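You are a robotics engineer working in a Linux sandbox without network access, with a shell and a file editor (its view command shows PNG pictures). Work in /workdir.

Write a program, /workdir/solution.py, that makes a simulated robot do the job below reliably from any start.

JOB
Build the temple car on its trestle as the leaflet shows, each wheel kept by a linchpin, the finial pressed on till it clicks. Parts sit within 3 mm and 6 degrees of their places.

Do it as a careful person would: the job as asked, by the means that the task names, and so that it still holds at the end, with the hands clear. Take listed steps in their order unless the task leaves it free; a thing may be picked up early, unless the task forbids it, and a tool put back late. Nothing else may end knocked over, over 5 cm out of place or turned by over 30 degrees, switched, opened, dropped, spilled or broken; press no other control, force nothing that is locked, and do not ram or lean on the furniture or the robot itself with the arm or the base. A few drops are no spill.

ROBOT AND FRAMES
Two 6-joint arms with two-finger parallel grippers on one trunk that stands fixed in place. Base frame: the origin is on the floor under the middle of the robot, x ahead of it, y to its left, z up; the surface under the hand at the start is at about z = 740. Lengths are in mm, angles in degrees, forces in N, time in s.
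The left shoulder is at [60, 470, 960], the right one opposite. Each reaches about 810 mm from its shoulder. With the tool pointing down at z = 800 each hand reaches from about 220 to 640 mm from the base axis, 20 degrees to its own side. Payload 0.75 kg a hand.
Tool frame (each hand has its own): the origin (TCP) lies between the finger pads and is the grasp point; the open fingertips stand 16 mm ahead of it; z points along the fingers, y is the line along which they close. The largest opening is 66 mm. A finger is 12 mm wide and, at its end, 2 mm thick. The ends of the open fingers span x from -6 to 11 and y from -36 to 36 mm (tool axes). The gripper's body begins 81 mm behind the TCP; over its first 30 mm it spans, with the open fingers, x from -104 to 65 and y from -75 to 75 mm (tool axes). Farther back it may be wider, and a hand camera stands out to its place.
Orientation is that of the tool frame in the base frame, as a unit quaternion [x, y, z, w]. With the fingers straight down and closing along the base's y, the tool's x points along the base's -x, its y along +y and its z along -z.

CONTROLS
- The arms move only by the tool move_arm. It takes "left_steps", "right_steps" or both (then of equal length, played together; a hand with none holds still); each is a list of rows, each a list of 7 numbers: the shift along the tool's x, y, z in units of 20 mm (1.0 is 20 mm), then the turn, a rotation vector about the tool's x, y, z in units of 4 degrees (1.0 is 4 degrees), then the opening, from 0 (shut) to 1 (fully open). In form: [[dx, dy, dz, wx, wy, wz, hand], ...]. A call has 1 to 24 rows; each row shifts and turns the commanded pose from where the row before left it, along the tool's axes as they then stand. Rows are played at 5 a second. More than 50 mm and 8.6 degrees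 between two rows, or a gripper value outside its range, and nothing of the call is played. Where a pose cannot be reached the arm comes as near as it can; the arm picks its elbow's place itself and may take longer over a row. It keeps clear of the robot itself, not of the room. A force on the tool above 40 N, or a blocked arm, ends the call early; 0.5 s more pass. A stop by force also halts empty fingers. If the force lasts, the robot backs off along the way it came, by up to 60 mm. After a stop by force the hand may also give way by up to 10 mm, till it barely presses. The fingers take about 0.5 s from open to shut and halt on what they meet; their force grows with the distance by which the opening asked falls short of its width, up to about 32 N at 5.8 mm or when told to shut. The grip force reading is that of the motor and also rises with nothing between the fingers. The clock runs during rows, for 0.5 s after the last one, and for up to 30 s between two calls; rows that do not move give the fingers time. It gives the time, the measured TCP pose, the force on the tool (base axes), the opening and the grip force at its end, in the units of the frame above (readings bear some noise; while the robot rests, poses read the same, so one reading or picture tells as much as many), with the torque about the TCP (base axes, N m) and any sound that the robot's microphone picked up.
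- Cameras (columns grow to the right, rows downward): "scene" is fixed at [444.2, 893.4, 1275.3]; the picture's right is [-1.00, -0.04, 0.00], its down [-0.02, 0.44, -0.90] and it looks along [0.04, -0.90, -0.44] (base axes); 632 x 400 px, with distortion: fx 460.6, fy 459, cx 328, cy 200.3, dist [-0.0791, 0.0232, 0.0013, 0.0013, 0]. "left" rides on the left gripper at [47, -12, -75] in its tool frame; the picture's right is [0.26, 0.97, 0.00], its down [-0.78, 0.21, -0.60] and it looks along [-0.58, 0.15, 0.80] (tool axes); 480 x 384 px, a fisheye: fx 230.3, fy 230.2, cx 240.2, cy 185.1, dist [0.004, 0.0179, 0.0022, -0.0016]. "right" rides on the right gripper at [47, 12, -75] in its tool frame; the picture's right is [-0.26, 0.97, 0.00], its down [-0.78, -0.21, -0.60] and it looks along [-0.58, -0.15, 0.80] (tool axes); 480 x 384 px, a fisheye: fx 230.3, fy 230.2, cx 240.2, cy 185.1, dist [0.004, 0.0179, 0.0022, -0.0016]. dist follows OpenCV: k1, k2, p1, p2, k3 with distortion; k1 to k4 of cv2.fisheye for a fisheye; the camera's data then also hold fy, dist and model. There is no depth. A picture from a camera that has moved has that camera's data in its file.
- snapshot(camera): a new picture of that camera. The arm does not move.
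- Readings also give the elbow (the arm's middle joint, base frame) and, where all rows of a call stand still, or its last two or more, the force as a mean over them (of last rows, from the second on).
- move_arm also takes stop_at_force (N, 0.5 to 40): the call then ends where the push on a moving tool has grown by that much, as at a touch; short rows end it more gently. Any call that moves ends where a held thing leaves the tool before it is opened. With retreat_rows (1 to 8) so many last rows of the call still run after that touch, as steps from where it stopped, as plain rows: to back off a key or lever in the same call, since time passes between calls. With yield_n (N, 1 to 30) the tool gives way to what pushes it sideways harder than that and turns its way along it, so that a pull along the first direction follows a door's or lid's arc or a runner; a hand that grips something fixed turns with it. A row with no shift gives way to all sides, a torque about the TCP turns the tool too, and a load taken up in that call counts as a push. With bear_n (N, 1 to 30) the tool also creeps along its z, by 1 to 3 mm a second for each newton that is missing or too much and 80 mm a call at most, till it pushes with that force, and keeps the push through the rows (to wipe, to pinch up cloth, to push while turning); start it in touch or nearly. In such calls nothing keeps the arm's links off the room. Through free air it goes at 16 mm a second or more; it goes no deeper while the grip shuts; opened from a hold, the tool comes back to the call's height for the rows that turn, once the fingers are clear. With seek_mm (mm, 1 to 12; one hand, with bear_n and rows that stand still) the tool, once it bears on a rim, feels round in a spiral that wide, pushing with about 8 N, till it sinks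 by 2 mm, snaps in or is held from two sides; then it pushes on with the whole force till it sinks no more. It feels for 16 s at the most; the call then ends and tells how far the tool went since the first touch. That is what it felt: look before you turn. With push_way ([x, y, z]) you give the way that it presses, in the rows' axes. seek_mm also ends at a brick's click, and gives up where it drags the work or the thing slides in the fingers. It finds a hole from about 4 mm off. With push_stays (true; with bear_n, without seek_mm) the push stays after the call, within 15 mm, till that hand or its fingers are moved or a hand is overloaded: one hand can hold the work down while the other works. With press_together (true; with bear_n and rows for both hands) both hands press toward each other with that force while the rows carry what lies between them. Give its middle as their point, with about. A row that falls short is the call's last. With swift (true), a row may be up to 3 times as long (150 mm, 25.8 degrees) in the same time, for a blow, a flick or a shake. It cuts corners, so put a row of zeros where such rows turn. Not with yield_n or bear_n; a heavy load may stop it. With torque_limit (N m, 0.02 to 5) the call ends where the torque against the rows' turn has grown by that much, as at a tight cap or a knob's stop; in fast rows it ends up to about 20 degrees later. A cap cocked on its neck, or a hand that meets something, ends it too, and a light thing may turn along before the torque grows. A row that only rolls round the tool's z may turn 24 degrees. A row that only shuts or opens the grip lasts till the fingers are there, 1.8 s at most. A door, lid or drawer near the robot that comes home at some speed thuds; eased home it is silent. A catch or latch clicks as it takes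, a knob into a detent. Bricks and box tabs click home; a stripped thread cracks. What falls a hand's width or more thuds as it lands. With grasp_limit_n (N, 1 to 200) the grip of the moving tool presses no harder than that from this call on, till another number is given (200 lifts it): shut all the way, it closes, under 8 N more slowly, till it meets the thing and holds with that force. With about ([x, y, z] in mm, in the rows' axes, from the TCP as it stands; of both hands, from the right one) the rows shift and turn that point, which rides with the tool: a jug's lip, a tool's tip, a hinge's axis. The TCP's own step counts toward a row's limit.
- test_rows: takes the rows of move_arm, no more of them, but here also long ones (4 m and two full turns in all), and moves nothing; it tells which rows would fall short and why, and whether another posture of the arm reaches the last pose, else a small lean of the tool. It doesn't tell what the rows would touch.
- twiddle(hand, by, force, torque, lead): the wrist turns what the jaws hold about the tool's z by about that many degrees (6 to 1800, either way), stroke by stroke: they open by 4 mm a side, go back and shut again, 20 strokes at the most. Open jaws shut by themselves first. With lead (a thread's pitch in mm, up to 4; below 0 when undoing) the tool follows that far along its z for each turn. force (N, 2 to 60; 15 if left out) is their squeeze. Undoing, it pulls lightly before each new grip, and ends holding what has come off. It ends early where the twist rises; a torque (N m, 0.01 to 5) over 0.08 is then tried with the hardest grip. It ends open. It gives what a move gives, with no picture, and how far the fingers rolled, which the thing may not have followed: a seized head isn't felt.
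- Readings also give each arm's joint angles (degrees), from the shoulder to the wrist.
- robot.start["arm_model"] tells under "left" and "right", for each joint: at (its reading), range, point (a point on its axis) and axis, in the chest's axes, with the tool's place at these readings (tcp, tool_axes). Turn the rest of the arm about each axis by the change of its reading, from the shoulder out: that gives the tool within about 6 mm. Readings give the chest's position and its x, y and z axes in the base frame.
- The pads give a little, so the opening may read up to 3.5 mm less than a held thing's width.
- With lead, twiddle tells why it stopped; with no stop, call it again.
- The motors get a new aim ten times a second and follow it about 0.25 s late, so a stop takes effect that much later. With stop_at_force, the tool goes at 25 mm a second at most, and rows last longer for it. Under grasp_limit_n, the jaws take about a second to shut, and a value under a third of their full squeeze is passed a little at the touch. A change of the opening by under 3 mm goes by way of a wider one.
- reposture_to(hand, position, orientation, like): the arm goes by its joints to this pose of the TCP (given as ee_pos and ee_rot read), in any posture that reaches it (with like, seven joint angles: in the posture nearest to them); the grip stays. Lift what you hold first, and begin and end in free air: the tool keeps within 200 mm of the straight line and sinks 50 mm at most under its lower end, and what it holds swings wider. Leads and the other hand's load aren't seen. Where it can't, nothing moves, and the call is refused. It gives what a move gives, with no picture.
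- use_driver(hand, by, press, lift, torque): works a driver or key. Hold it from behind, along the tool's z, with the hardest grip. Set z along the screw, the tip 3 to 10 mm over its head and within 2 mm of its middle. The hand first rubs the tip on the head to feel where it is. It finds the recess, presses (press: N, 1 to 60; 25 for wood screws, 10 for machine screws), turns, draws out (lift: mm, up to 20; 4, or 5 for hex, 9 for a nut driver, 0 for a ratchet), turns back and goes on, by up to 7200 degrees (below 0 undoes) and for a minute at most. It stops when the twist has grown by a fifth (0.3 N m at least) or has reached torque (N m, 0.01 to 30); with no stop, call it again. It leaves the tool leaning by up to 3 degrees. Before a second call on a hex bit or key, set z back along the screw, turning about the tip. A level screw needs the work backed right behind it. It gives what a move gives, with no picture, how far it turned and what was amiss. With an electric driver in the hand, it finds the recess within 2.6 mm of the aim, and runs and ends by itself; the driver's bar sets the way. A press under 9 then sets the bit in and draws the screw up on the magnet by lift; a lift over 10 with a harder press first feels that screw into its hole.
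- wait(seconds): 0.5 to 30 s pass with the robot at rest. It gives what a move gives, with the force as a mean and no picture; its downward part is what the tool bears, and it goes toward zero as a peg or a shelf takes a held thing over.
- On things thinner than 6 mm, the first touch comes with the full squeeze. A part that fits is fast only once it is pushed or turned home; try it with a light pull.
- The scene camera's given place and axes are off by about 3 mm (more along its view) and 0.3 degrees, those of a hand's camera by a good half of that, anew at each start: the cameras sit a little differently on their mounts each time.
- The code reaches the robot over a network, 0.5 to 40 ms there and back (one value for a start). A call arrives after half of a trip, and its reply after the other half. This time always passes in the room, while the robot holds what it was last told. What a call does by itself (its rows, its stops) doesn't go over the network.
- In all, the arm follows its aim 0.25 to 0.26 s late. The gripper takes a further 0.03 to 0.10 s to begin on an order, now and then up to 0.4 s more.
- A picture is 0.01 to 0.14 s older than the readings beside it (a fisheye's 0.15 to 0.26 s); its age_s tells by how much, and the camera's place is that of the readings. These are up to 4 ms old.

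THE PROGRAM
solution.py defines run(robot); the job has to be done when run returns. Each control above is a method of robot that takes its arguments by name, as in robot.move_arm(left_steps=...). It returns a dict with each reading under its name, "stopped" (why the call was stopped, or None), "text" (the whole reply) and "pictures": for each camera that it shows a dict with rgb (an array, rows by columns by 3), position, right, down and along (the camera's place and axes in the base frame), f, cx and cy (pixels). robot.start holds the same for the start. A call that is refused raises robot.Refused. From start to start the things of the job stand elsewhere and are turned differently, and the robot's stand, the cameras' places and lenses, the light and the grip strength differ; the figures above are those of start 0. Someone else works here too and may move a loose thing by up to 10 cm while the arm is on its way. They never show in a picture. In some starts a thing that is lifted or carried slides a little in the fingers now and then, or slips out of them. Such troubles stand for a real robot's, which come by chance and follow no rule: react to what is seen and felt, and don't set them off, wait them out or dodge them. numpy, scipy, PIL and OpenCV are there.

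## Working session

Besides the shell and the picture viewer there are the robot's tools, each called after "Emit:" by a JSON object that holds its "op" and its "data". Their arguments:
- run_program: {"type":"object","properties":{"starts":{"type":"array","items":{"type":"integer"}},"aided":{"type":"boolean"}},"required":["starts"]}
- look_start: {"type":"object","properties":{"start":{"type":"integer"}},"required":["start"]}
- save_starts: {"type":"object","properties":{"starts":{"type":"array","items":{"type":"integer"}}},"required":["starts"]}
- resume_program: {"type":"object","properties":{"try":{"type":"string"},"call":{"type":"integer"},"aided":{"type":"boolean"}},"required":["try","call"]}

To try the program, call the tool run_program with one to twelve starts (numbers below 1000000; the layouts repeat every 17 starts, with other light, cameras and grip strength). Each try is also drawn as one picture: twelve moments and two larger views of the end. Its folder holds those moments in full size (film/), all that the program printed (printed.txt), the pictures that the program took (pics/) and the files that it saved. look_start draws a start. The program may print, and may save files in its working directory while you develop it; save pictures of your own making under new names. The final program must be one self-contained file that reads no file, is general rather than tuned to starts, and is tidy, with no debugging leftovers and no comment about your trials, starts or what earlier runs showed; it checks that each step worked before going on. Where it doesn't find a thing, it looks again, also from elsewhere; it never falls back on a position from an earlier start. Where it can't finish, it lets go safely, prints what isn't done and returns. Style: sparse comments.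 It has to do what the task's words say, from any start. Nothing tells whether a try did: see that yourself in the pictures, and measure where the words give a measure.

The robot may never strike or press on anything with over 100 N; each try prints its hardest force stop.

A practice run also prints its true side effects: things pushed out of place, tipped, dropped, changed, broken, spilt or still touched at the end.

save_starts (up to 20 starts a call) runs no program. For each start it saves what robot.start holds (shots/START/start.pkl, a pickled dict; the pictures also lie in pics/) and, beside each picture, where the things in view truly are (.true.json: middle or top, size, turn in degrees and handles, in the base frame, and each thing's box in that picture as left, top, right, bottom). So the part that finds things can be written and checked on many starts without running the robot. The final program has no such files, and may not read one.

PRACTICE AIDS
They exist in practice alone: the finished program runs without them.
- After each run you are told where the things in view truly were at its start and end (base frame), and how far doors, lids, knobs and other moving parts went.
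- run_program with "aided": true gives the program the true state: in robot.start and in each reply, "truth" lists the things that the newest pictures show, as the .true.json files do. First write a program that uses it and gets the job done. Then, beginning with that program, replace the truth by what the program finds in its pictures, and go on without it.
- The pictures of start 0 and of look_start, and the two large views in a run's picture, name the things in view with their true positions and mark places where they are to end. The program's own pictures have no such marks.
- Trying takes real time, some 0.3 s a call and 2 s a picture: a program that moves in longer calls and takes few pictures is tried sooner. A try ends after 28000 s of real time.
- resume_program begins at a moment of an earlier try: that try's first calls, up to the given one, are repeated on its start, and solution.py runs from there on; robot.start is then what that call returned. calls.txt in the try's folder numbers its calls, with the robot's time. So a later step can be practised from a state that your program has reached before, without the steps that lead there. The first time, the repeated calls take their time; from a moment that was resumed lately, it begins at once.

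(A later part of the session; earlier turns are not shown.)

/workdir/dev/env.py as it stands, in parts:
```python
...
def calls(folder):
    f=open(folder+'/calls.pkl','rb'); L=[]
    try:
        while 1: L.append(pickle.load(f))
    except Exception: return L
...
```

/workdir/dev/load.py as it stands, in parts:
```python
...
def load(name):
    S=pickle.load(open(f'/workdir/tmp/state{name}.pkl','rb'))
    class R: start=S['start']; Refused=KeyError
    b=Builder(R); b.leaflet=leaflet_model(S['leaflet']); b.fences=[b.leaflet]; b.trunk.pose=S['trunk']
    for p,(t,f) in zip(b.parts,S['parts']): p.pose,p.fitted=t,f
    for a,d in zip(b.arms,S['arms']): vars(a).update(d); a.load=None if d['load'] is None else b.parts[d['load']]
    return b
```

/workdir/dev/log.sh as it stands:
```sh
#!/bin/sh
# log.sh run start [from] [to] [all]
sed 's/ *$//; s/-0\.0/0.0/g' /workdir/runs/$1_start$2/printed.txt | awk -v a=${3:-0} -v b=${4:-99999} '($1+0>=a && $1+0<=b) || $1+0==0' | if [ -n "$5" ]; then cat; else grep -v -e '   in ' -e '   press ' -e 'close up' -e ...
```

Emit:
{"op": "run_program", "data": {"starts": [160,161,162,163,164,165,166,167,168,169], "aided": true}}

```text
start 160: the program ran to its end; ended at 139 s after 80 calls; force stops 0; side effects: none; picture: runs/024_start160/film.png
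truly, at the start (base frame, mm): red wheel middle [350.0, 156.0, 786.0], turned -81.0 degrees; black linchpin middle [479.0, 258.0, 779.0], turned -90.0 degrees; red wheel middle [331.0, 299.0, 786.0], turned 111.0 degrees; black linchpin middle [479.0, 303.0, 779.0], turned -90.0 degrees; red wheel middle [321.0, 11.0, 786.0], turned 76.0 degrees; black linchpin middle [479.0, -62.0, 779.0], turned -90.0 degrees; red wheel middle [426.0, -89.0, 786.0], turned -28.0 degrees; black linchpin middle [479.0, -107.0, 779.0], turned -90.0 degrees; green pillar middle [569.0, 253.0, 806.0], turned -90.0 degrees; green pillar middle [569.0, 308.0, 806.0], turned -90.0 degrees; green pillar middle [569.0, -57.0, 806.0], turned -90.0 degrees; green pillar middle [569.0, -112.0, 806.0], turned -90.0 degrees; lotus seat middle [358.0, 108.0, 782.0], turned 91.0 degrees; car roof middle [544.0, 423.0, 812.0], turned -90.0 degrees; orange dome middle [517.0, 7.0, 767.0], turned 145.0 degrees; blue dome middle [305.0, -119.0, 761.0], turned 27.0 degrees
truly, at the end (base frame, mm): red wheel middle [350.0, 156.0, 786.0], turned -81.0 degrees; black linchpin middle [479.0, 258.0, 779.0], turned -90.0 degrees; red wheel middle [466.0, 161.0, 789.0], turned -90.0 degrees; black linchpin middle [479.0, 303.0, 779.0], turned -90.0 degrees; red wheel middle [321.0, 11.0, 786.0], turned 76.0 degrees; black linchpin middle [479.0, -62.0, 779.0], turned -90.0 degrees; red wheel middle [426.0, -89.0, 786.0], turned -28.0 degrees; black linchpin middle [479.0, -107.0, 779.0], turned -90.0 degrees; green pillar middle [569.0, 253.0, 806.0], turned -90.0 degrees; green pillar middle [569.0, 308.0, 806.0], turned -90.0 degrees; green pillar middle [569.0, -57.0, 806.0], turned -90.0 degrees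; green pillar middle [569.0, -112.0, 806.0], turned -90.0 degrees; lotus seat middle [358.0, 108.0, 782.0], turned 91.0 degrees; car roof middle [544.0, 423.0, 812.0], turned -90.0 degrees; orange dome middle [517.0, 7.0, 767.0], turned 145.0 degrees; blue dome middle [305.0, -119.0, 761.0], turned 27.0 degrees

start 161: the program ran to its end; ended at 786 s after 599 calls; force stops 0; side effects: none; picture: runs/024_start161/film.png
truly, at the start (base frame, mm): red wheel middle [377.0, 138.0, 786.0], turned 72.0 degrees; black linchpin middle [529.0, 158.0, 779.0], turned -90.0 degrees; red wheel middle [405.0, 316.0, 786.0], turned -60.0 degrees; black linchpin middle [529.0, 203.0, 779.0], turned -90.0 degrees; red wheel middle [435.0, -65.0, 786.0], turned 107.0 degrees; black linchpin middle [529.0, -162.0, 779.0], turned -90.0 degrees; red wheel middle [366.0, -219.0, 786.0], turned -29.0 degrees; black linchpin middle [529.0, -207.0, 779.0], turned -90.0 degrees; green pillar middle [619.0, 153.0, 806.0], turned -90.0 degrees; green pillar middle [619.0, 208.0, 806.0], turned -90.0 degrees; green pillar middle [619.0, -157.0, 806.0], turned -90.0 degrees; green pillar middle [619.0, -212.0, 806.0], turned -90.0 degrees; lotus seat middle [396.0, 52.0, 782.0], turned 130.0 degrees; car roof middle [594.0, 323.0, 812.0], turned -90.0 degrees; orange dome middle [569.0, -368.0, 767.0], turned -126.0 degrees; blue dome middle [666.0, -101.0, 766.0], turned 22.0 degrees
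truly, at the end (base frame, mm): red wheel middle [377.0, 138.0, 787.0], turned 72.0 degrees; black linchpin middle [612.0, 80.0, 795.0], turned -154.0 degrees; red wheel middle [516.0, 61.0, 789.0], turned 90.0 degrees; black linchpin middle [517.0, 80.0, 795.0], turned 50.0 degrees; red wheel middle [435.0, -65.0, 787.0], turned 107.0 degrees; black linchpin middle [612.0, -84.0, 795.0], turned -132.0 degrees; red wheel middle [517.0, -64.0, 789.0], turned -90.0 degrees; black linchpin middle [517.0, -83.0, 795.0], turned -161.0 degrees; green pillar middle [619.0, 153.0, 806.0], turned -90.0 degrees; green pillar middle [603.0, 36.0, 854.0], turned -52.0 degrees; green pillar middle [603.0, -39.0, 854.0], turned -105.0 degrees; green pillar middle [556.0, -210.0, 780.0], turned -107.0 degrees; lotus seat middle [396.0, 52.0, 782.0], turned 130.0 degrees; car roof middle [594.0, 323.0, 812.0], turned -90.0 degrees; orange dome middle [569.0, -368.0, 767.0], turned -126.0 degrees; blue dome middle [666.0, -101.0, 766.0], turned 22.0 degrees

start 162: the program ran to its end; ended at 808 s after 600 calls; force stops 0; side effects: none; picture: runs/024_start162/film.png
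truly, at the start (base frame, mm): red wheel middle [375.0, 36.0, 786.0], turned 85.0 degrees; black linchpin middle [479.0, 108.0, 779.0], turned -90.0 degrees; red wheel middle [362.0, 184.0, 786.0], turned 104.0 degrees; black linchpin middle [479.0, 153.0, 779.0], turned -90.0 degrees; red wheel middle [358.0, -195.0, 786.0], turned -27.0 degrees; black linchpin middle [479.0, -212.0, 779.0], turned -90.0 degrees; red wheel middle [331.0, -308.0, 786.0], turned 35.0 degrees; black linchpin middle [479.0, -257.0, 779.0], turned -90.0 degrees; green pillar middle [569.0, 103.0, 806.0], turned -90.0 degrees; green pillar middle [569.0, 158.0, 806.0], turned -90.0 degrees; green pillar middle [569.0, -207.0, 806.0], turned -90.0 degrees; green pillar middle [569.0, -262.0, 806.0], turned -90.0 degrees; lotus seat middle [383.0, 298.0, 782.0], turned 136.0 degrees; car roof middle [544.0, 273.0, 812.0], turned -90.0 degrees; orange dome middle [466.0, -414.0, 767.0], turned 151.0 degrees; blue dome middle [296.0, -150.0, 757.0], turned -63.0 degrees
truly, at the end (base frame, mm): red wheel middle [375.0, 36.0, 786.0], turned 85.0 degrees; black linchpin middle [467.0, 29.0, 795.0], turned 127.0 degrees; red wheel middle [466.0, 11.0, 789.0], turned 91.0 degrees; black linchpin middle [562.0, 30.0, 795.0], turned -128.0 degrees; red wheel middle [358.0, -195.0, 786.0], turned -27.0 degrees; black linchpin middle [562.0, -134.0, 795.0], turned 34.0 degrees; red wheel middle [467.0, -115.0, 789.0], turned -90.0 degrees; black linchpin middle [467.0, -134.0, 795.0], turned -177.0 degrees; green pillar middle [569.0, 103.0, 806.0], turned -90.0 degrees; green pillar middle [553.0, -14.0, 854.0], turned -56.0 degrees; green pillar middle [553.0, -90.0, 854.0], turned -92.0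 degrees; green pillar middle [528.0, -190.0, 767.0], turned -178.0 degrees; lotus seat middle [383.0, 298.0, 782.0], turned 136.0 degrees; car roof middle [544.0, 273.0, 812.0], turned -90.0 degrees; orange dome middle [466.0, -414.0, 767.0], turned 151.0 degrees; blue dome middle [295.0, -150.0, 757.0], turned -63.0 degrees

start 163: the program ran to its end; ended at 792 s after 601 calls; force stops 0; side effects: none; picture: runs/024_start163/film.png
truly, at the start (base frame, mm): red wheel middle [331.0, 149.0, 786.0], turned -69.0 degrees; black linchpin middle [479.0, 208.0, 779.0], turned -90.0 degrees; red wheel middle [412.0, 301.0, 786.0], turned 100.0 degrees; black linchpin middle [479.0, 253.0, 779.0], turned -90.0 degrees; red wheel middle [371.0, -12.0, 786.0], turned -62.0 degrees; black linchpin middle [479.0, -112.0, 779.0], turned -90.0 degrees; red wheel middle [389.0, -135.0, 786.0], turned 121.0 degrees; black linchpin middle [479.0, -157.0, 779.0], turned -90.0 degrees; green pillar middle [569.0, 203.0, 806.0], turned -90.0 degrees; green pillar middle [569.0, 258.0, 806.0], turned -90.0 degrees; green pillar middle [569.0, -107.0, 806.0], turned -90.0 degrees; green pillar middle [569.0, -162.0, 806.0], turned -90.0 degrees; lotus seat middle [629.0, 245.0, 782.0], turned 137.0 degrees; car roof middle [544.0, 373.0, 812.0], turned -90.0 degrees; orange dome middle [643.0, -334.0, 763.0], turned -129.0 degrees; blue dome middle [643.0, -192.0, 761.0], turned 47.0 degrees
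truly, at the end (base frame, mm): red wheel middle [331.0, 149.0, 787.0], turned -69.0 degrees; black linchpin middle [563.0, 131.0, 795.0], turned 140.0 degrees; red wheel middle [466.0, 111.0, 789.0], turned -90.0 degrees; black linchpin middle [467.0, 130.0, 795.0], turned 165.0 degrees; red wheel middle [371.0, -12.0, 787.0], turned -62.0 degrees; black linchpin middle [563.0, -33.0, 795.0], turned -23.0 degrees; red wheel middle [467.0, -13.0, 789.0], turned 90.0 degrees; black linchpin middle [467.0, -33.0, 795.0], turned -164.0 degrees; green pillar middle [569.0, 203.0, 806.0], turned -90.0 degrees; green pillar middle [553.0, 87.0, 854.0], turned -119.0 degrees; green pillar middle [552.0, 11.0, 854.0], turned -107.0 degrees; green pillar middle [498.0, -190.0, 767.0], turned 173.0 degrees; lotus seat middle [629.0, 245.0, 782.0], turned 137.0 degrees; car roof middle [544.0, 373.0, 812.0], turned -90.0 degrees; orange dome middle [643.0, -334.0, 762.0], turned -129.0 degrees; blue dome middle [644.0, -192.0, 761.0], turned 47.0 degrees

start 164: the program ran to its end; ended at 985 s after 730 calls; force stops 0; side effects: none; picture: runs/024_start164/film.png
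truly, at the start (base frame, mm): red wheel middle [368.0, 113.0, 786.0], turned -106.0 degrees; black linchpin middle [479.0, 208.0, 779.0], turned -90.0 degrees; red wheel middle [319.0, 228.0, 786.0], turned -160.0 degrees; black linchpin middle [479.0, 253.0, 779.0], turned -90.0 degrees; red wheel middle [389.0, -102.0, 786.0], turned -90.0 degrees; black linchpin middle [479.0, -112.0, 779.0], turned -90.0 degrees; red wheel middle [419.0, -135.0, 786.0], turned 92.0 degrees; black linchpin middle [479.0, -157.0, 779.0], turned -90.0 degrees; green pillar middle [569.0, 203.0, 806.0], turned -90.0 degrees; green pillar middle [569.0, 258.0, 806.0], turned -90.0 degrees; green pillar middle [569.0, -107.0, 806.0], turned -90.0 degrees; green pillar middle [569.0, -162.0, 806.0], turned -90.0 degrees; lotus seat middle [658.0, 211.0, 757.0], turned -90.0 degrees; car roof middle [372.0, 396.0, 803.0], turned -118.0 degrees; orange dome middle [304.0, -180.0, 762.0], turned 121.0 degrees; blue dome middle [663.0, -285.0, 748.0], turned -137.0 degrees
truly, at the end (base frame, mm): red wheel middle [368.0, 113.0, 787.0], turned -106.0 degrees; black linchpin middle [563.0, 130.0, 795.0], turned 143.0 degrees; red wheel middle [467.0, 111.0, 789.0], turned -90.0 degrees; black linchpin middle [467.0, -33.0, 795.0], turned 138.0 degrees; red wheel middle [466.0, -14.0, 789.0], turned 90.0 degrees; black linchpin middle [562.0, -33.0, 795.0], turned -128.0 degrees; red wheel middle [419.0, -135.0, 787.0], turned 92.0 degrees; black linchpin middle [467.0, 130.0, 795.0], turned 19.0 degrees; green pillar middle [460.0, 334.0, 767.0], turned -90.0 degrees; green pillar middle [553.0, 86.0, 854.0], turned -124.0 degrees; green pillar middle [569.0, -107.0, 806.0], turned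 -90.0 degrees; green pillar middle [552.0, 11.0, 854.0], turned -68.0 degrees; lotus seat middle [658.0, 211.0, 757.0], turned -90.0 degrees; car roof middle [372.0, 396.0, 803.0], turned -118.0 degrees; orange dome middle [304.0, -180.0, 762.0], turned 121.0 degrees; blue dome middle [663.0, -285.0, 748.0], turned -137.0 degrees

start 165: the program ran to its end; ended at 845 s after 638 calls; force stops 0; side effects: none; picture: runs/024_start165/film.png
truly, at the start (base frame, mm): red wheel middle [400.0, 79.0, 786.0], turned -3.0 degrees; black linchpin middle [479.0, 208.0, 779.0], turned -90.0 degrees; red wheel middle [324.0, 237.0, 786.0], turned 2.0 degrees; black linchpin middle [479.0, 253.0, 779.0], turned -90.0 degrees; red wheel middle [356.0, -36.0, 786.0], turned 166.0 degrees; black linchpin middle [479.0, -112.0, 779.0], turned -90.0 degrees; red wheel middle [356.0, -157.0, 786.0], turned 1.0 degrees; black linchpin middle [479.0, -157.0, 779.0], turned -90.0 degrees; green pillar middle [569.0, 203.0, 806.0], turned -90.0 degrees; green pillar middle [569.0, 258.0, 806.0], turned -90.0 degrees; green pillar middle [569.0, -107.0, 806.0], turned -90.0 degrees; green pillar middle [569.0, -162.0, 806.0], turned -90.0 degrees; lotus seat middle [459.0, 428.0, 782.0], turned -97.0 degrees; car roof middle [356.0, 359.0, 803.0], turned -93.0 degrees; orange dome middle [505.0, -230.0, 767.0], turned 89.0 degrees; blue dome middle [452.0, -391.0, 760.0], turned -64.0 degrees
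truly, at the end (base frame, mm): red wheel middle [400.0, 79.0, 786.0], turned -3.0 degrees; black linchpin middle [562.0, 130.0, 795.0], turned 142.0 degrees; red wheel middle [466.0, 110.0, 789.0], turned -90.0 degrees; black linchpin middle [466.0, 130.0, 795.0], turned 76.0 degrees; red wheel middle [356.0, -36.0, 786.0], turned 166.0 degrees; black linchpin middle [563.0, -33.0, 795.0], turned -116.0 degrees; red wheel middle [467.0, -13.0, 789.0], turned -90.0 degrees; black linchpin middle [467.0, -33.0, 795.0], turned -28.0 degrees; green pillar middle [569.0, 203.0, 806.0], turned -90.0 degrees; green pillar middle [552.0, 87.0, 854.0], turned -130.0 degrees; green pillar middle [569.0, -107.0, 806.0], turned -90.0 degrees; green pillar middle [553.0, 11.0, 854.0], turned -55.0 degrees; lotus seat middle [459.0, 428.0, 782.0], turned -97.0 degrees; car roof middle [356.0, 359.0, 803.0], turned -93.0 degrees; orange dome middle [505.0, -230.0, 767.0], turned 89.0 degrees; blue dome middle [453.0, -391.0, 760.0], turned -65.0 degrees

start 166: the program ran to its end; ended at 284 s after 204 calls; force stops 0; side effects: none; picture: runs/024_start166/film.png
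truly, at the start (base frame, mm): red wheel middle [356.0, 141.0, 786.0], turned 167.0 degrees; black linchpin middle [479.0, 208.0, 779.0], turned -90.0 degrees; red wheel middle [332.0, 274.0, 786.0], turned 180.0 degrees; black linchpin middle [479.0, 253.0, 779.0], turned -90.0 degrees; red wheel middle [343.0, 9.0, 786.0], turned -109.0 degrees; black linchpin middle [479.0, -112.0, 779.0], turned -90.0 degrees; red wheel middle [389.0, -167.0, 786.0], turned -90.0 degrees; black linchpin middle [479.0, -157.0, 779.0], turned -90.0 degrees; green pillar middle [569.0, 203.0, 806.0], turned -90.0 degrees; green pillar middle [569.0, 258.0, 806.0], turned -90.0 degrees; green pillar middle [569.0, -107.0, 806.0], turned -90.0 degrees; green pillar middle [569.0, -162.0, 806.0], turned -90.0 degrees; lotus seat middle [391.0, 418.0, 782.0], turned -166.0 degrees; car roof middle [544.0, 373.0, 812.0], turned -90.0 degrees; orange dome middle [563.0, -48.0, 767.0], turned -94.0 degrees; blue dome middle [545.0, -354.0, 766.0], turned 174.0 degrees
truly, at the end (base frame, mm): red wheel middle [356.0, 141.0, 786.0], turned 167.0 degrees; black linchpin middle [562.0, 130.0, 795.0], turned 141.0 degrees; red wheel middle [466.0, 109.0, 789.0], turned -90.0 degrees; black linchpin middle [397.0, 239.0, 764.0], turned -90.0 degrees; red wheel middle [343.0, 9.0, 786.0], turned -109.0 degrees; black linchpin middle [479.0, -112.0, 779.0], turned -90.0 degrees; red wheel middle [466.0, -15.0, 789.0], turned 89.0 degrees; black linchpin middle [479.0, -157.0, 779.0], turned -90.0 degrees; green pillar middle [569.0, 203.0, 806.0], turned -90.0 degrees; green pillar middle [569.0, 258.0, 806.0], turned -90.0 degrees; green pillar middle [569.0, -107.0, 806.0], turned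 -90.0 degrees; green pillar middle [569.0, -162.0, 806.0], turned -90.0 degrees; lotus seat middle [391.0, 418.0, 782.0], turned -166.0 degrees; car roof middle [544.0, 373.0, 812.0], turned -90.0 degrees; orange dome middle [563.0, -48.0, 767.0], turned -94.0 degrees; blue dome middle [545.0, -354.0, 766.0], turned 174.0 degrees

start 167: the program ran to its end; ended at 1129 s after 815 calls; force stops 0; side effects: none; picture: runs/024_start167/film.png
truly, at the start (base frame, mm): red wheel middle [322.0, 120.0, 786.0], turned -175.0 degrees; black linchpin middle [479.0, 208.0, 779.0], turned -90.0 degrees; red wheel middle [316.0, 236.0, 786.0], turned -52.0 degrees; black linchpin middle [479.0, 253.0, 779.0], turned -90.0 degrees; red wheel middle [415.0, -87.0, 786.0], turned -155.0 degrees; black linchpin middle [479.0, -112.0, 779.0], turned -90.0 degrees; red wheel middle [433.0, -176.0, 786.0], turned 136.0 degrees; black linchpin middle [479.0, -157.0, 779.0], turned -90.0 degrees; green pillar middle [569.0, 203.0, 806.0], turned -90.0 degrees; green pillar middle [569.0, 258.0, 806.0], turned -90.0 degrees; green pillar middle [569.0, -107.0, 806.0], turned -90.0 degrees; green pillar middle [569.0, -162.0, 806.0], turned -90.0 degrees; lotus seat middle [395.0, 113.0, 782.0], turned 151.0 degrees; car roof middle [544.0, 373.0, 812.0], turned -90.0 degrees; orange dome middle [327.0, -67.0, 767.0], turned 173.0 degrees; blue dome middle [375.0, -317.0, 766.0], turned 162.0 degrees
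truly, at the end (base frame, mm): red wheel middle [322.0, 120.0, 786.0], turned -175.0 degrees; black linchpin middle [563.0, 130.0, 795.0], turned 142.0 degrees; red wheel middle [467.0, 111.0, 789.0], turned 90.0 degrees; black linchpin middle [467.0, -34.0, 795.0], turned -47.0 degrees; red wheel middle [415.0, -87.0, 786.0], turned -155.0 degrees; black linchpin middle [467.0, 130.0, 795.0], turned -127.0 degrees; red wheel middle [466.0, -14.0, 789.0], turned -90.0 degrees; black linchpin middle [563.0, -33.0, 795.0], turned -26.0 degrees; green pillar middle [552.0, 86.0, 854.0], turned -121.0 degrees; green pillar middle [388.0, 346.0, 767.0], turned -45.0 degrees; green pillar middle [569.0, -107.0, 806.0], turned -90.0 degrees; green pillar middle [553.0, 10.0, 854.0], turned -46.0 degrees; lotus seat middle [395.0, 113.0, 782.0], turned 151.0 degrees; car roof middle [544.0, 373.0, 812.0], turned -90.0 degrees; orange dome middle [327.0, -67.0, 767.0], turned 173.0 degrees; blue dome middle [375.0, -317.0, 766.0], turned 162.0 degrees

start 168: the program ran to its end; ended at 1148 s after 795 calls; force stops 0; side effects: none; picture: runs/024_start168/film.png
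truly, at the start (base frame, mm): red wheel middle [345.0, 77.0, 786.0], turned 131.0 degrees; black linchpin middle [479.0, 208.0, 779.0], turned -90.0 degrees; red wheel middle [319.0, 240.0, 786.0], turned 34.0 degrees; black linchpin middle [479.0, 253.0, 779.0], turned -90.0 degrees; red wheel middle [316.0, -115.0, 786.0], turned -161.0 degrees; black linchpin middle [479.0, -112.0, 779.0], turned -90.0 degrees; red wheel middle [324.0, -182.0, 786.0], turned 103.0 degrees; black linchpin middle [479.0, -157.0, 779.0], turned -90.0 degrees; green pillar middle [569.0, 203.0, 806.0], turned -90.0 degrees; green pillar middle [569.0, 258.0, 806.0], turned -90.0 degrees; green pillar middle [569.0, -107.0, 806.0], turned -90.0 degrees; green pillar middle [569.0, -162.0, 806.0], turned -90.0 degrees; lotus seat middle [382.0, 293.0, 782.0], turned -109.0 degrees; car roof middle [431.0, 402.0, 803.0], turned -98.0 degrees; orange dome middle [522.0, -348.0, 767.0], turned -52.0 degrees; blue dome middle [405.0, -338.0, 766.0], turned 21.0 degrees
truly, at the end (base frame, mm): red wheel middle [345.0, 77.0, 786.0], turned 131.0 degrees; black linchpin middle [563.0, 130.0, 795.0], turned 145.0 degrees; red wheel middle [467.0, 111.0, 789.0], turned 90.0 degrees; black linchpin middle [467.0, 131.0, 795.0], turned 129.0 degrees; black linchpin middle [563.0, -34.0, 795.0], turned -23.0 degrees; red wheel middle [466.0, -14.0, 789.0], turned -90.0 degrees; black linchpin middle [467.0, -33.0, 795.0], turned 166.0 degrees; green pillar middle [569.0, 203.0, 806.0], turned -90.0 degrees; green pillar middle [553.0, 86.0, 854.0], turned -130.0 degrees; green pillar middle [569.0, -107.0, 806.0], turned -90.0 degrees; green pillar middle [552.0, 10.0, 854.0], turned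 -64.0 degrees; lotus seat middle [382.0, 293.0, 782.0], turned -109.0 degrees; car roof middle [431.0, 402.0, 803.0], turned -98.0 degrees; orange dome middle [522.0, -348.0, 767.0], turned -52.0 degrees; blue dome middle [405.0, -338.0, 766.0], turned 21.0 degrees; white dome middle [292.0, -285.0, 751.0], turned 175.0 degrees

start 169: the program ran to its end; ended at 844 s after 636 calls; force stops 0; side effects: none; picture: runs/024_start169/film.png
truly, at the start (base frame, mm): red wheel middle [393.0, 152.0, 786.0], turned 34.0 degrees; black linchpin middle [479.0, 258.0, 779.0], turned -90.0 degrees; red wheel middle [340.0, 303.0, 786.0], turned -171.0 degrees; black linchpin middle [479.0, 303.0, 779.0], turned -90.0 degrees; red wheel middle [424.0, -54.0, 786.0], turned 147.0 degrees; black linchpin middle [479.0, -62.0, 779.0], turned -90.0 degrees; red wheel middle [380.0, -218.0, 786.0], turned -5.0 degrees; black linchpin middle [479.0, -107.0, 779.0], turned -90.0 degrees; green pillar middle [569.0, 253.0, 806.0], turned -90.0 degrees; green pillar middle [569.0, 308.0, 806.0], turned -90.0 degrees; green pillar middle [569.0, -57.0, 806.0], turned -90.0 degrees; green pillar middle [569.0, -112.0, 806.0], turned -90.0 degrees; lotus seat middle [321.0, 182.0, 782.0], turned -64.0 degrees; car roof middle [544.0, 423.0, 812.0], turned -90.0 degrees; orange dome middle [361.0, 41.0, 767.0], turned 180.0 degrees; blue dome middle [318.0, -200.0, 766.0], turned 152.0 degrees
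truly, at the end (base frame, mm): red wheel middle [393.0, 152.0, 786.0], turned 34.0 degrees; black linchpin middle [563.0, 180.0, 795.0], turned -63.0 degrees; red wheel middle [467.0, 160.0, 789.0], turned -90.0 degrees; black linchpin middle [467.0, 180.0, 795.0], turned -97.0 degrees; red wheel middle [424.0, -54.0, 786.0], turned 147.0 degrees; black linchpin middle [562.0, 17.0, 795.0], turned -131.0 degrees; red wheel middle [467.0, 37.0, 789.0], turned 90.0 degrees; black linchpin middle [467.0, 17.0, 795.0], turned -128.0 degrees; green pillar middle [553.0, 136.0, 854.0], turned -115.0 degrees; green pillar middle [511.0, 271.0, 779.0], turned -83.0 degrees; green pillar middle [569.0, -57.0, 806.0], turned -90.0 degrees; green pillar middle [553.0, 61.0, 854.0], turned -47.0 degrees; lotus seat middle [321.0, 182.0, 782.0], turned -64.0 degrees; car roof middle [544.0, 423.0, 812.0], turned -90.0 degrees; orange dome middle [361.0, 41.0, 767.0], turned 179.0 degrees; blue dome middle [318.0, -200.0, 766.0], turned 152.0 degrees
```

```bash
cd /workdir; for s in 160 166; do grep -v -E "  in |close up|^ *$" runs/024_start$s/printed.txt | tail -32 | cut -c1-160; echo; done; grep -c -E "shove" runs/024_*/printed.txt | tr '\n' ' '
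```

```text
26 found lotus seat 0.73 ([-155.8 10.2 24.0] [-0.0 0.0 1.0])
26 found wheel 0.78 ([-88.0 -187.0 28.1] [0.9 -0.5 0.0])
26 found wheel 0.72 ([-164.0 58.4 27.9] [-0.2 1.0 0.0])
26 found wheel 0.92 ([-183.5 200.7 28.3] [-0.4 0.9 -0.0])
26 found wheel 0.73 ([-192.9 -87.0 28.1] [0.2 1.0 -0.0])
26 found finial 1.20 ([-48.1 -308.1 17.7] [-0.0 -0.0 1.0])
26 found white dome 0.73 ([-150.0 -315.9 11.1] [-0.0 -0.0 1.0])
26 == wheel [-48.0 62.8 31.8] left 1.13 0.63 tilt 60.00 [-183.5 200.7 28.3] 43.20
28 before grasp wheel [0.4 0.0 0.0 -0.4 -0.2 -0.1] 0.71 48.46
36 gripped 56.80 56.70 [0.5 0.3 0.0]
49   hold (0.58 0.53) [0.4 0.1 -0.1 -0.6 0.2 0.2]
77 placed wheel [0.3 0.4 -0.5 0.2 0.2 -0.1] 0.57
77 Traceback (most recent call last):
  File "solution.py", line 1873, in main
    while done < len(STEPS) and builder.build(*STEPS[done]):
                                ~~~~~~~~~~~~~^^^^^^^^^^^^^^
  File "solution.py", line 1843, in build
    self.pick(self.choose(parts, parts[0].kind is kind))
              ~~~~~~~~~~~^^^^^^^^^^^^^^^^^^^^^^^^^^^^^^
  File "solution.py", line 1727, in choose
    cost, grasp = self.plan(parts, due)
                  ~~~~~~~~~^^^^^^^^^^^^
  File "solution.py", line 1696, in plan
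    place, lift = self.errand(kind)
                  ~~~~~~~~~~~^^^^^^
  File "solution.py", line 1652, in errand
    place = [place for k, place in STEPS if k is kind][sum(p.fitted for p in self.parts if p.kind is kind)]
            ~~~~~~~~~~~~~~~~~~~~~~~~~~~~~~~~~~~~~~~~~~^^^^^^^^^^^^^^^^^^^^^^^^^^^^^^^^^^^^^^^^^^^^^^^^^^^^^
IndexError: list index out of range
list index out of range
Not done: wheel, linchpin, linchpin, linchpin, linchpin, pillar, pillar.
calls 80 min 6 cpu 43 MB 349

132 before grasp linchpin [-0.2 -0.2 -0.1 -0.2 0.0 0.0] 0.98 36.86
141 gripped 11.60 10.40 [0.9 -1.0 0.5]
146 DROP linchpin [-53.6 190.8 45.1]
149 TROUBLE
a part has slipped in the left hand
the linchpin has left the fingers
153 found linchpin 0.79 ([-117.5 191.1 5.2] [1.0 -0.0 0.1])
153 == linchpin [48.0 82.0 18.4] left 2.56 2.16 tilt 24.00 [-35.0 160.0 20.9] 216.20
156 before grasp linchpin [0.5 0.3 -0.1 0.1 -0.1 -0.0] 0.97 37.70
164 gripped 11.60 10.60 [0.2 0.2 -0.3]
177   hold (0.62 0.59) [-0.0 0.3 0.9 1.0 -0.0 -0.0]
202 placed linchpin [0.6 -0.3 0.6 -1.5 1.6 -0.1] 0.84
202 Traceback (most recent call last):
  File "solution.py", line 1873, in main
    while done < len(STEPS) and builder.build(*STEPS[done]):
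                                ~~~~~~~~~~~~~^^^^^^^^^^^^^^
  File "solution.py", line 1843, in build
    self.pick(self.choose(parts, parts[0].kind is kind))
              ~~~~~~~~~~~^^^^^^^^^^^^^^^^^^^^^^^^^^^^^^
  File "solution.py", line 1727, in choose
    cost, grasp = self.plan(parts, due)
                  ~~~~~~~~~^^^^^^^^^^^^
  File "solution.py", line 1696, in plan
    place, lift = self.errand(kind)
                  ~~~~~~~~~~~^^^^^^
  File "solution.py", line 1652, in errand
    place = [place for k, place in STEPS if k is kind][sum(p.fitted for p in self.parts if p.kind is kind)]
            ~~~~~~~~~~~~~~~~~~~~~~~~~~~~~~~~~~~~~~~~~~^^^^^^^^^^^^^^^^^^^^^^^^^^^^^^^^^^^^^^^^^^^^^^^^^^^^^
IndexError: list index out of range
list index out of range
Not done: linchpin, linchpin, linchpin, pillar, pillar.
calls 204 min 10 cpu 43 MB 349

runs/024_start160/printed.txt:0 runs/024_start161/printed.txt:0 runs/024_start162/printed.txt:1 runs/024_start163/printed.txt:0 runs/024_start164/printed.txt:0 runs/024_start165/printed.txt:0 runs/024_start166/printed.txt:0 runs/024_start167/printed.txt:1 runs/024_start168/printed.txt:0 runs/024_start169/printed.txt:1 
```

```bash
cd /workdir && for s in 161 162 163 164 165 167 168 169; do echo "--- $s"; grep -v -E "  in |close up|^ *$|before grasp|gripped|  hold|TROUBLE|has slipped in|has left the|errors|^2[0-9] |PLAN|== " runs/024_start$s/printed.txt | sed -E 's/^([0-9]+ placed [a-z]+).*\] /\1 /' | cut -c1-90 | grep -v -E "DROP|placed" | head -36; done
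```

```text
--- 161
155 found linchpin 0.89 ([-101.6 153.0 11.3] [0.8 0.4 -0.4])
222 found linchpin 0.80 ([34.7 -201.3 13.0] [-0.8 -0.0 -0.6])
291 found linchpin 0.85 ([-84.9 166.1 5.0] [0.8 0.5 0.1])
362 found linchpin 0.95 ([0.6 -162.9 5.4] [-1.0 0.1 0.0])
378 set down 6.93 [-72.5 -357.5 2.8] [-0.7 0.7 0.1]
456 found lotus seat 0.92 ([-168.4 53.9 24.2] [0.0 0.0 1.0])
479 found pillar 1.01 ([-3.5 199.0 44.6] [-0.0 0.0 1.0])
548 found pillar 1.00 ([-7.9 -208.2 22.3] [-0.9 -0.3 0.4])
The temple car is built.
calls 599 min 24 cpu 84 MB 351
--- 162
155 found linchpin 1.15 ([-12.0 197.8 18.2] [0.0 -0.0 1.0])
225 found linchpin 0.95 ([-13.0 -180.0 18.1] [0.0 -0.0 1.0])
297 found linchpin 0.96 ([34.0 233.5 5.1] [-0.8 -0.6 0.1])
the linchpin has slid in the fingers
378 found linchpin 0.75 ([-115.4 -170.7 5.2] [1.0 0.1 0.1])
the linchpin is out of reach
382 found linchpin 0.75 ([-115.4 -170.5 5.0] [1.0 0.1 0.1])
382 shove linchpin 2.51 [55.4 0.0 0.0] [0.0 0.5 -0.9]
the linchpin is out of reach
409 found linchpin 0.82 ([-81.5 -179.8 5.1] [0.9 0.4 0.0])
480 found pillar 1.06 ([10.0 198.6 44.7] [-0.0 -0.0 1.0])
551 found pillar 0.90 ([14.2 -138.0 9.0] [-0.0 1.0 -0.0])
The temple car is built.
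calls 600 min 25 cpu 83 MB 343
--- 163
152 found linchpin 0.84 ([-122.9 183.6 5.0] [1.0 0.0 0.1])
221 found linchpin 1.05 ([-11.9 -189.5 18.5] [-0.0 -0.0 1.0])
289 found linchpin 0.86 ([-70.8 162.6 5.2] [1.0 -0.0 0.1])
360 found linchpin 0.73 ([37.3 -188.6 15.2] [-0.7 0.1 -0.7])
376 set down 7.42 [-52.5 -332.5 2.8] [0.7 -0.7 0.1]
475 found pillar 1.01 ([13.7 168.9 45.0] [0.0 -0.0 1.0])
549 found pillar 1.07 ([-15.8 -238.2 8.9] [0.1 1.0 0.0])
The temple car is built.
calls 601 min 25 cpu 89 MB 351
--- 164
155 found linchpin 0.76 ([-82.4 119.9 5.1] [0.9 0.5 0.1])
226 found linchpin 1.02 ([-0.0 -171.0 5.1] [-1.0 -0.1 0.1])
258 JAM linchpin [0.9 1.1 18.9]
314 found linchpin 0.94 ([-8.2 167.4 5.1] [0.4 0.9 0.1])
328 set down 6.32 [-142.3 -30.0 2.8] [-1.0 0.0 0.1]
the linchpin has slid in the fingers
335 set down 7.73 [-142.3 -30.0 2.8] [-1.0 0.0 0.1]
the linchpin has slid in the fingers
442 found linchpin 0.88 ([-11.4 162.0 5.2] [0.5 0.9 0.0])
459 set down 4.65 [-100.0 285.0 8.9] [1.0 0.0 0.0]
504 set down 7.12 [-142.3 -30.0 2.8] [-1.0 0.0 0.1]
609 found pillar 1.03 ([3.1 173.5 44.8] [0.0 0.0 1.0])
681 found pillar 0.84 ([27.8 -163.8 44.5] [-0.0 -0.0 1.0])
The temple car is built.
calls 730 min 30 cpu 108 MB 351
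--- 165
the pillar is not where it was seen
32 found pillar 0.84 ([55.3 155.0 47.7] [-0.0 0.0 1.0])
163 found linchpin 0.82 ([-50.9 109.9 5.0] [0.4 0.9 0.1])
239 found linchpin 1.00 ([1.5 -191.5 5.3] [1.0 -0.1 0.1])
314 found linchpin 0.76 ([-91.0 158.7 2.7] [0.2 1.0 0.2])
the linchpin has slid in the fingers
336 set down 6.20 [-142.3 75.0 2.8] [-1.0 0.0 0.1]
367 found linchpin 0.83 ([-159.5 71.9 5.0] [-1.0 -0.0 0.1])
the linchpin has slid in the fingers
442 found linchpin 1.02 ([-78.5 -208.6 5.3] [1.0 -0.1 0.1])
518 found pillar 0.96 ([10.8 194.8 44.8] [-0.0 0.0 1.0])
590 found pillar 0.97 ([11.6 -171.7 44.6] [0.0 -0.0 1.0])
The temple car is built.
calls 638 min 28 cpu 93 MB 347
--- 167
153 found linchpin 0.86 ([-123.9 191.8 5.2] [1.0 0.2 0.1])
223 found linchpin 0.87 ([-53.6 -168.7 17.9] [0.0 0.0 1.0])
295 found linchpin 0.83 ([-72.4 -188.9 5.1] [1.0 -0.1 0.1])
309 set down 6.05 [-142.3 -45.0 2.8] [-1.0 0.0 0.1]
342 found linchpin 0.94 ([-160.4 -41.5 5.0] [-1.0 0.1 0.1])
the linchpin is out of reach
401 found linchpin 0.83 ([-124.3 191.6 5.3] [1.0 0.2 0.1])
401 shove linchpin 0.61 [55.2 0.0 0.0] [0.0 0.2 -1.0]
the linchpin is out of reach
428 found linchpin 0.86 ([-102.8 173.1 5.5] [0.8 0.5 0.0])
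450 found linchpin 0.95 ([-13.0 180.5 4.8] [0.3 0.9 0.1])
465 set down 5.51 [-161.8 268.2 8.9] [0.7 0.7 0.0]
495 found pillar 1.10 ([-126.4 297.7 8.4] [0.7 0.7 0.0])
514 set down 7.66 [-142.3 -45.0 2.8] [-1.0 0.0 0.1]
the linchpin has slid in the fingers
523 set down 7.16 [-142.3 -45.0 2.8] [-1.0 0.0 0.1]
553 found linchpin 0.90 ([-159.6 -47.6 4.7] [-1.0 -0.1 0.1])
the linchpin has slid in the fingers
575 set down 7.24 [-177.7 -270.0 2.8] [1.0 0.0 0.1]
606 found linchpin 0.94 ([-158.1 -268.3 5.2] [1.0 -0.0 0.1])
the linchpin has slid in the fingers
688 found pillar 1.06 ([5.6 164.3 44.9] [0.0 -0.0 1.0])
765 found pillar 0.99 ([14.3 -172.4 44.3] [-0.0 0.0 1.0])
The temple car is built.
calls 815 min 35 cpu 132 MB 351
--- 168
150 found linchpin 0.88 ([36.7 167.8 14.4] [-0.7 -0.0 -0.7])
222 found linchpin 0.66 ([21.9 -185.8 5.0] [-0.4 0.9 0.0])
294 found linchpin 0.84 ([7.2 101.7 5.1] [-1.0 -0.0 0.1])
the linchpin has slid in the fingers
316 set down 6.82 [-87.7 255.0 2.8] [1.0 0.0 0.1]
347 found linchpin 0.77 ([-69.4 251.0 5.1] [1.0 0.0 0.1])
352 found lotus seat 0.92 ([-132.1 245.0 24.3] [-0.0 0.0 1.0])
the linchpin has slid in the fingers
375 set down 7.74 [-142.5 77.5 2.8] [0.7 0.7 0.1]
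476 found linchpin 0.82 ([-85.2 -199.0 4.9] [0.8 0.5 0.1])
the wheel is not where it was seen
482 found wheel 0.40 False
506 leaflet 24.16 [196.0 116.0 -18.0]
506 found wheel 0.25 False
526 leaflet 17.78 [192.0 124.0 -18.0]
526 found wheel 0.25 False
546 leaflet 22.36 [192.0 124.0 -18.0]
546 found wheel 0.25 False
the linchpin has slid in the fingers
568 set down 6.20 [-142.3 -270.0 2.8] [-1.0 0.0 0.1]
601 found linchpin 0.87 ([-159.4 -265.4 5.2] [-1.0 0.0 0.0])
677 found pillar 0.88 ([21.9 202.7 45.0] [0.0 0.0 1.0])
746 found pillar 0.84 ([21.7 -185.5 44.5] [-0.0 -0.0 1.0])
The temple car is built.
calls 795 min 37 cpu 141 MB 430
--- 169
151 found linchpin 0.86 ([-71.8 232.1 5.1] [0.2 -1.0 0.1])
201 found pillar 0.95 ([54.9 155.6 47.8] [-0.0 -0.0 1.0])
223 found linchpin 0.95 ([-120.3 -193.2 4.8] [1.0 0.2 0.1])
293 found linchpin 0.86 ([-1.8 140.6 5.0] [-0.3 1.0 0.1])
309 set down 7.45 [-172.5 272.5 2.8] [0.7 0.7 0.1]
the linchpin is out of reach
385 found linchpin 0.95 ([-120.9 -194.2 5.2] [1.0 0.2 0.1])
385 shove linchpin 1.93 [-52.9 14.2 0.0] [-0.2 0.1 -1.0]
the linchpin is out of reach
412 found linchpin 1.04 ([-142.0 -186.4 5.0] [0.9 0.3 0.1])
433 found linchpin 1.04 ([-142.7 -187.3 5.2] [0.9 0.3 0.1])
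the linchpin is not where it was seen
439 found linchpin 1.06 ([-172.9 -185.6 5.4] [1.0 0.2 0.1])
519 found pillar 0.99 ([-3.2 173.0 21.0] [0.9 -0.0 -0.4])
587 found pillar 1.02 ([15.1 -176.8 44.5] [-0.0 -0.0 1.0])
The temple car is built.
calls 636 min 28 cpu 101 MB 400
```

```bash
cd /workdir && python dev/wheels.py 024 | cut -c1-60 | head -24; grep -h -A1 "== wheel" -A30 runs/024_*/printed.txt | grep "hold" | cut -c1-40 | head -20 | awk '{print $3,$4}' | tr '\n' ' '
```

```text
-48 -1 161 read 62.9 bias -0.6 seen 63.1 true 63 r 1.19 60.0
-48 -1 162 read 63.0 bias -1.1 seen 63.4 true 63 r 1.10 60.0
-48 -1 163 read 63.1 bias -1.2 seen 63.0 true 63 r 1.20 60.0
-48 -1 164 read 63.5 bias -1.7 seen 63.9 true 63 r 1.51 60.0
-48 -1 165 read 62.0 bias -2.0 seen 61.8 true 62 r 1.24 60.0
-48 -1 166 read 63.5 bias -0.9 seen 63.5 true 64 r 1.23 60.0
-48 -1 167 read 62.0 bias -1.2 seen 63.0 true 63 r 2.21 60.0
-48 -1 168 read 63.5 bias -0.1 seen 62.9 true 63 r 1.19 60.0
-48 -1 169 read 63.2 bias -1.2 seen 62.9 true 63 r 3.74 -56.
-48 1 160 read 63.0 bias -1.5 seen 63.2 true 63 l 1.13 60.00
-48 1 161 read 63.1 bias -0.7 seen 63.4 true 63 l 1.28 60.00
-48 1 162 read 62.9 bias -0.8 seen 62.9 true 63 l 1.31 60.00
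-48 1 163 read 63.3 bias -1.3 seen 63.9 true 64 l 1.12 60.00
-48 1 164 read 63.8 bias -1.0 seen 63.8 true 64 l 1.09 60.00
-48 1 165 read 62.7 bias -1.2 seen 63.4 true 63 l 1.52 72.00
-48 1 166 read 62.6 bias -0.4 seen 63.4 true 63 l 1.10 60.00
-48 1 167 read 63.3 bias -0.8 seen 63.9 true 63 l 1.15 60.00
-48 1 168 read 63.1 bias -0.3 seen 63.1 true 63 l 1.09 60.00
-48 1 169 read 62.4 bias -1.6 seen 63.4 true 62 l 1.10 60.00
(0.58 0.53) (0.60 0.54) (0.68 0.62) (0.45 0.41) (0.69 0.63) (0.55 0.50) (0.73 0.65) (0.48 0.44) (0.71 0.64) (0.53 0.47) (0.51 0.49) (0.55 0.50) (0.59 0.57) (0.53 0.47) (0.69 0.62) (0.44 0.41) (0.49 0.45) (0.58 0.51) (0.55 0.49) 
```

```bash
cd /workdir && cat dev/moved.py | head -20; cat > tmp/w6.py <<'EOF'
import pickle,numpy as np
f=open('/workdir/runs/024_start168/calls.pkl','rb'); last=None
for n in range(500):
    c=pickle.load(f); r=c[2]; T=r.get('truth')
    if T and c[0]=='snapshot':
        w=sorted(tuple(t['centre']) for t in T if 'wheel' in t['name'] and t['centre'][1]<-50)
        if w!=last: print(n,c[1],w); last=w
EOF
python tmp/w6.py | tail -14; dev/log.sh 024 168 415 483 | cut -c1-140 | head -30
```

```text
# moved.py RUN starts: true places (board frame) of parts on the car, whenever they change (aided runs)
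import pickle,sys,numpy as np
OFF={2:(0,100),4:(50,0),5:(0,-100),6:(0,-100),9:(0,-100),7:(0,50),16:(0,50),8:(50,-50)}
for s in sys.argv[2:]:
    f=open(f'/workdir/runs/{sys.argv[1]}_start{s}/calls.pkl','rb'); n=-1; last={}; print('\n--',s); o=np.r_[np.array((514,48))+OFF.get(int(s)%17,0),758]
    while 1:
        try: name,k,r=pickle.load(f); n+=1
        except Exception: break
        for t in (r.get('truth') or []) if name=='snapshot' else ():
            c=np.array(t['centre'])-o
            if abs(c[0])<60 and abs(c[1])<(70 if 'wheel' in t['name'] else 90) and c[2]<42 and 'dome' not in t['name']:
                key=(t['name'],c[0]>0,c[1]>0); v=tuple(c.astype(int).tolist())
                if v!=last.get(key): print(n,t['name'][0],v,end=' | '); last[key]=v
4 {'camera': 'left'} [(316.0, -115.0, 786.0), (324.0, -182.0, 786.0)]
98 {'camera': 'right'} [(316.0, -115.0, 786.0), (466.0, -65.0, 797.0)]
126 {'camera': 'right'} [(316.0, -115.0, 786.0)]
425 {'camera': 'left'} [(186.0, -101.0, 55.0)]
a part has slipped in the left hand
the linchpin has left the fingers
a part has slipped in the right hand
the linchpin has left the fingers
a part has slipped in the left hand
the linchpin has left the fingers
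the linchpin has slid in the fingers
the linchpin has slid in the fingers
426   hold (0.55 0.53) [-0.2 2.2 0.0 3.9 0.1 0.0]
451 placed linchpin [0.3 0.6 0.2 0.5 1.0 0.0] 0.54
451 == linchpin [-48.0 -82.0 18.4] right 11.55 11.09 tilt 76.00 [21.9 -185.8 5.0] 611.60
454 before grasp linchpin [0.4 -0.5 0.0 0.1 0.0 1.0] 0.54 32.47
464 gripped 11.60 10.70 [0.2 0.0 0.6]
469 DROP linchpin [-51.4 -203.0 44.1]
472 TROUBLE
a part has slipped in the right hand
the linchpin has left the fingers
476 == linchpin [-48.0 -82.0 18.4] right 4.73 4.23 tilt 72.00 [-85.2 -199.0 4.9] 649.60
478 before grasp linchpin [-0.3 0.1 0.0 0.0 -0.1 -0.3] 0.61 31.37
478 TROUBLE
the wheel is not where it was seen
the linchpin has slid in the fingers
a part has slipped in the left hand
the pillar has left the fingers
a part has slipped in the right hand
the pillar has left the fingers
The temple car is built.
calls 795 min 37 cpu 141 MB 430
```

```bash
cd /workdir && cat > tmp/w6.py <<'EOF'
import pickle,numpy as np
f=open('/workdir/runs/024_start168/calls.pkl','rb'); seen=[]; C=[]
for n in range(430):
    c=pickle.load(f); r=c[2]; T=r.get('truth')
    if T and c[0]=='snapshot':
        w=sorted(tuple(t['centre']) for t in T if 'wheel' in t['name'] and t['centre'][1]<-50)
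        if w: seen.append((n,w))
    elif n>330 and 'right_ee_pos' in r: C.append((n,list(c[1])[0][:5],r['clock'],np.round(r['left_ee_pos']),np.round(r['right_ee_pos']),r.get('heard')))
print(seen[-6:])
for c in C:
    if c[1]=='right' or c[-1]: print(*c)
EOF
python tmp/w6.py | tail -34; awk '$1>=346 && $1<=426' runs/024_start168/printed.txt | grep -E "^[0-9]" | grep -v -E "  in |close up" | cut -c1-150
```

```text
[(386, [(316.0, -115.0, 786.0)]), (403, [(316.0, -115.0, 786.0)]), (404, [(316.0, -115.0, 786.0)]), (406, [(316.0, -115.0, 786.0)]), (425, [(186.0, -101.0, 55.0)]), (426, [(186.0, -101.0, 55.0)])]
369 right 518.3 [464. 137. 848.] [375.  83. 877.] None
370 right 519.4 [464. 137. 848.] [375.  84. 879.] None
376 right 529.5 [464. 137. 844.] [ 497. -393. 1054.] None
377 right 530.8 [464. 137. 844.] [ 497. -393. 1053.] None
380 right 545.8 [396. 150. 792.] [285.  73. 868.] None
381 right 547.7 [396. 150. 792.] [290. 108. 852.] None
414 left_ 575.3 [396. 153. 774.] [291. 110. 855.] thud
421 right 589.1 [467. 138. 850.] [372. 100. 883.] None
347 found linchpin 0.77 ([-69.4 251.0 5.1] [1.0 0.0 0.1])
352 found lotus seat 0.92 ([-132.1 245.0 24.3] [-0.0 0.0 1.0])
352 == linchpin [-48.0 82.0 18.4] left 4.95 4.32 tilt 72.00 [-69.4 251.0 5.1] 486.50
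354 before grasp linchpin [-0.3 0.0 -0.0 0.0 -0.1 -0.2] 0.60 30.64
362 gripped 11.60 10.70 [-0.5 -0.8 -1.1]
375   hold (0.51 0.54) [-0.5 3.1 -0.3 6.5 1.1 -0.0]
375 TROUBLE
375 set down 7.74 [-142.5 77.5 2.8] [0.7 0.7 0.1]
386   hold (0.49 0.44) [0.3 -0.5 -0.8 0.5 -0.7 0.9]
404 placed linchpin [0.5 0.7 0.0 -0.2 0.1 0.3] 0.59
404 == linchpin [-48.0 82.0 18.4] left 3.49 3.26 tilt 60.00 [-129.6 90.7 5.3] 564.70
406 before grasp linchpin [0.4 -0.3 0.0 0.0 -0.0 0.4] 0.68 33.30
414 gripped 11.60 10.70 [-0.4 -0.1 -0.7]
426   hold (0.55 0.53) [-0.2 2.2 -0.0 3.9 0.1 -0.0]
```

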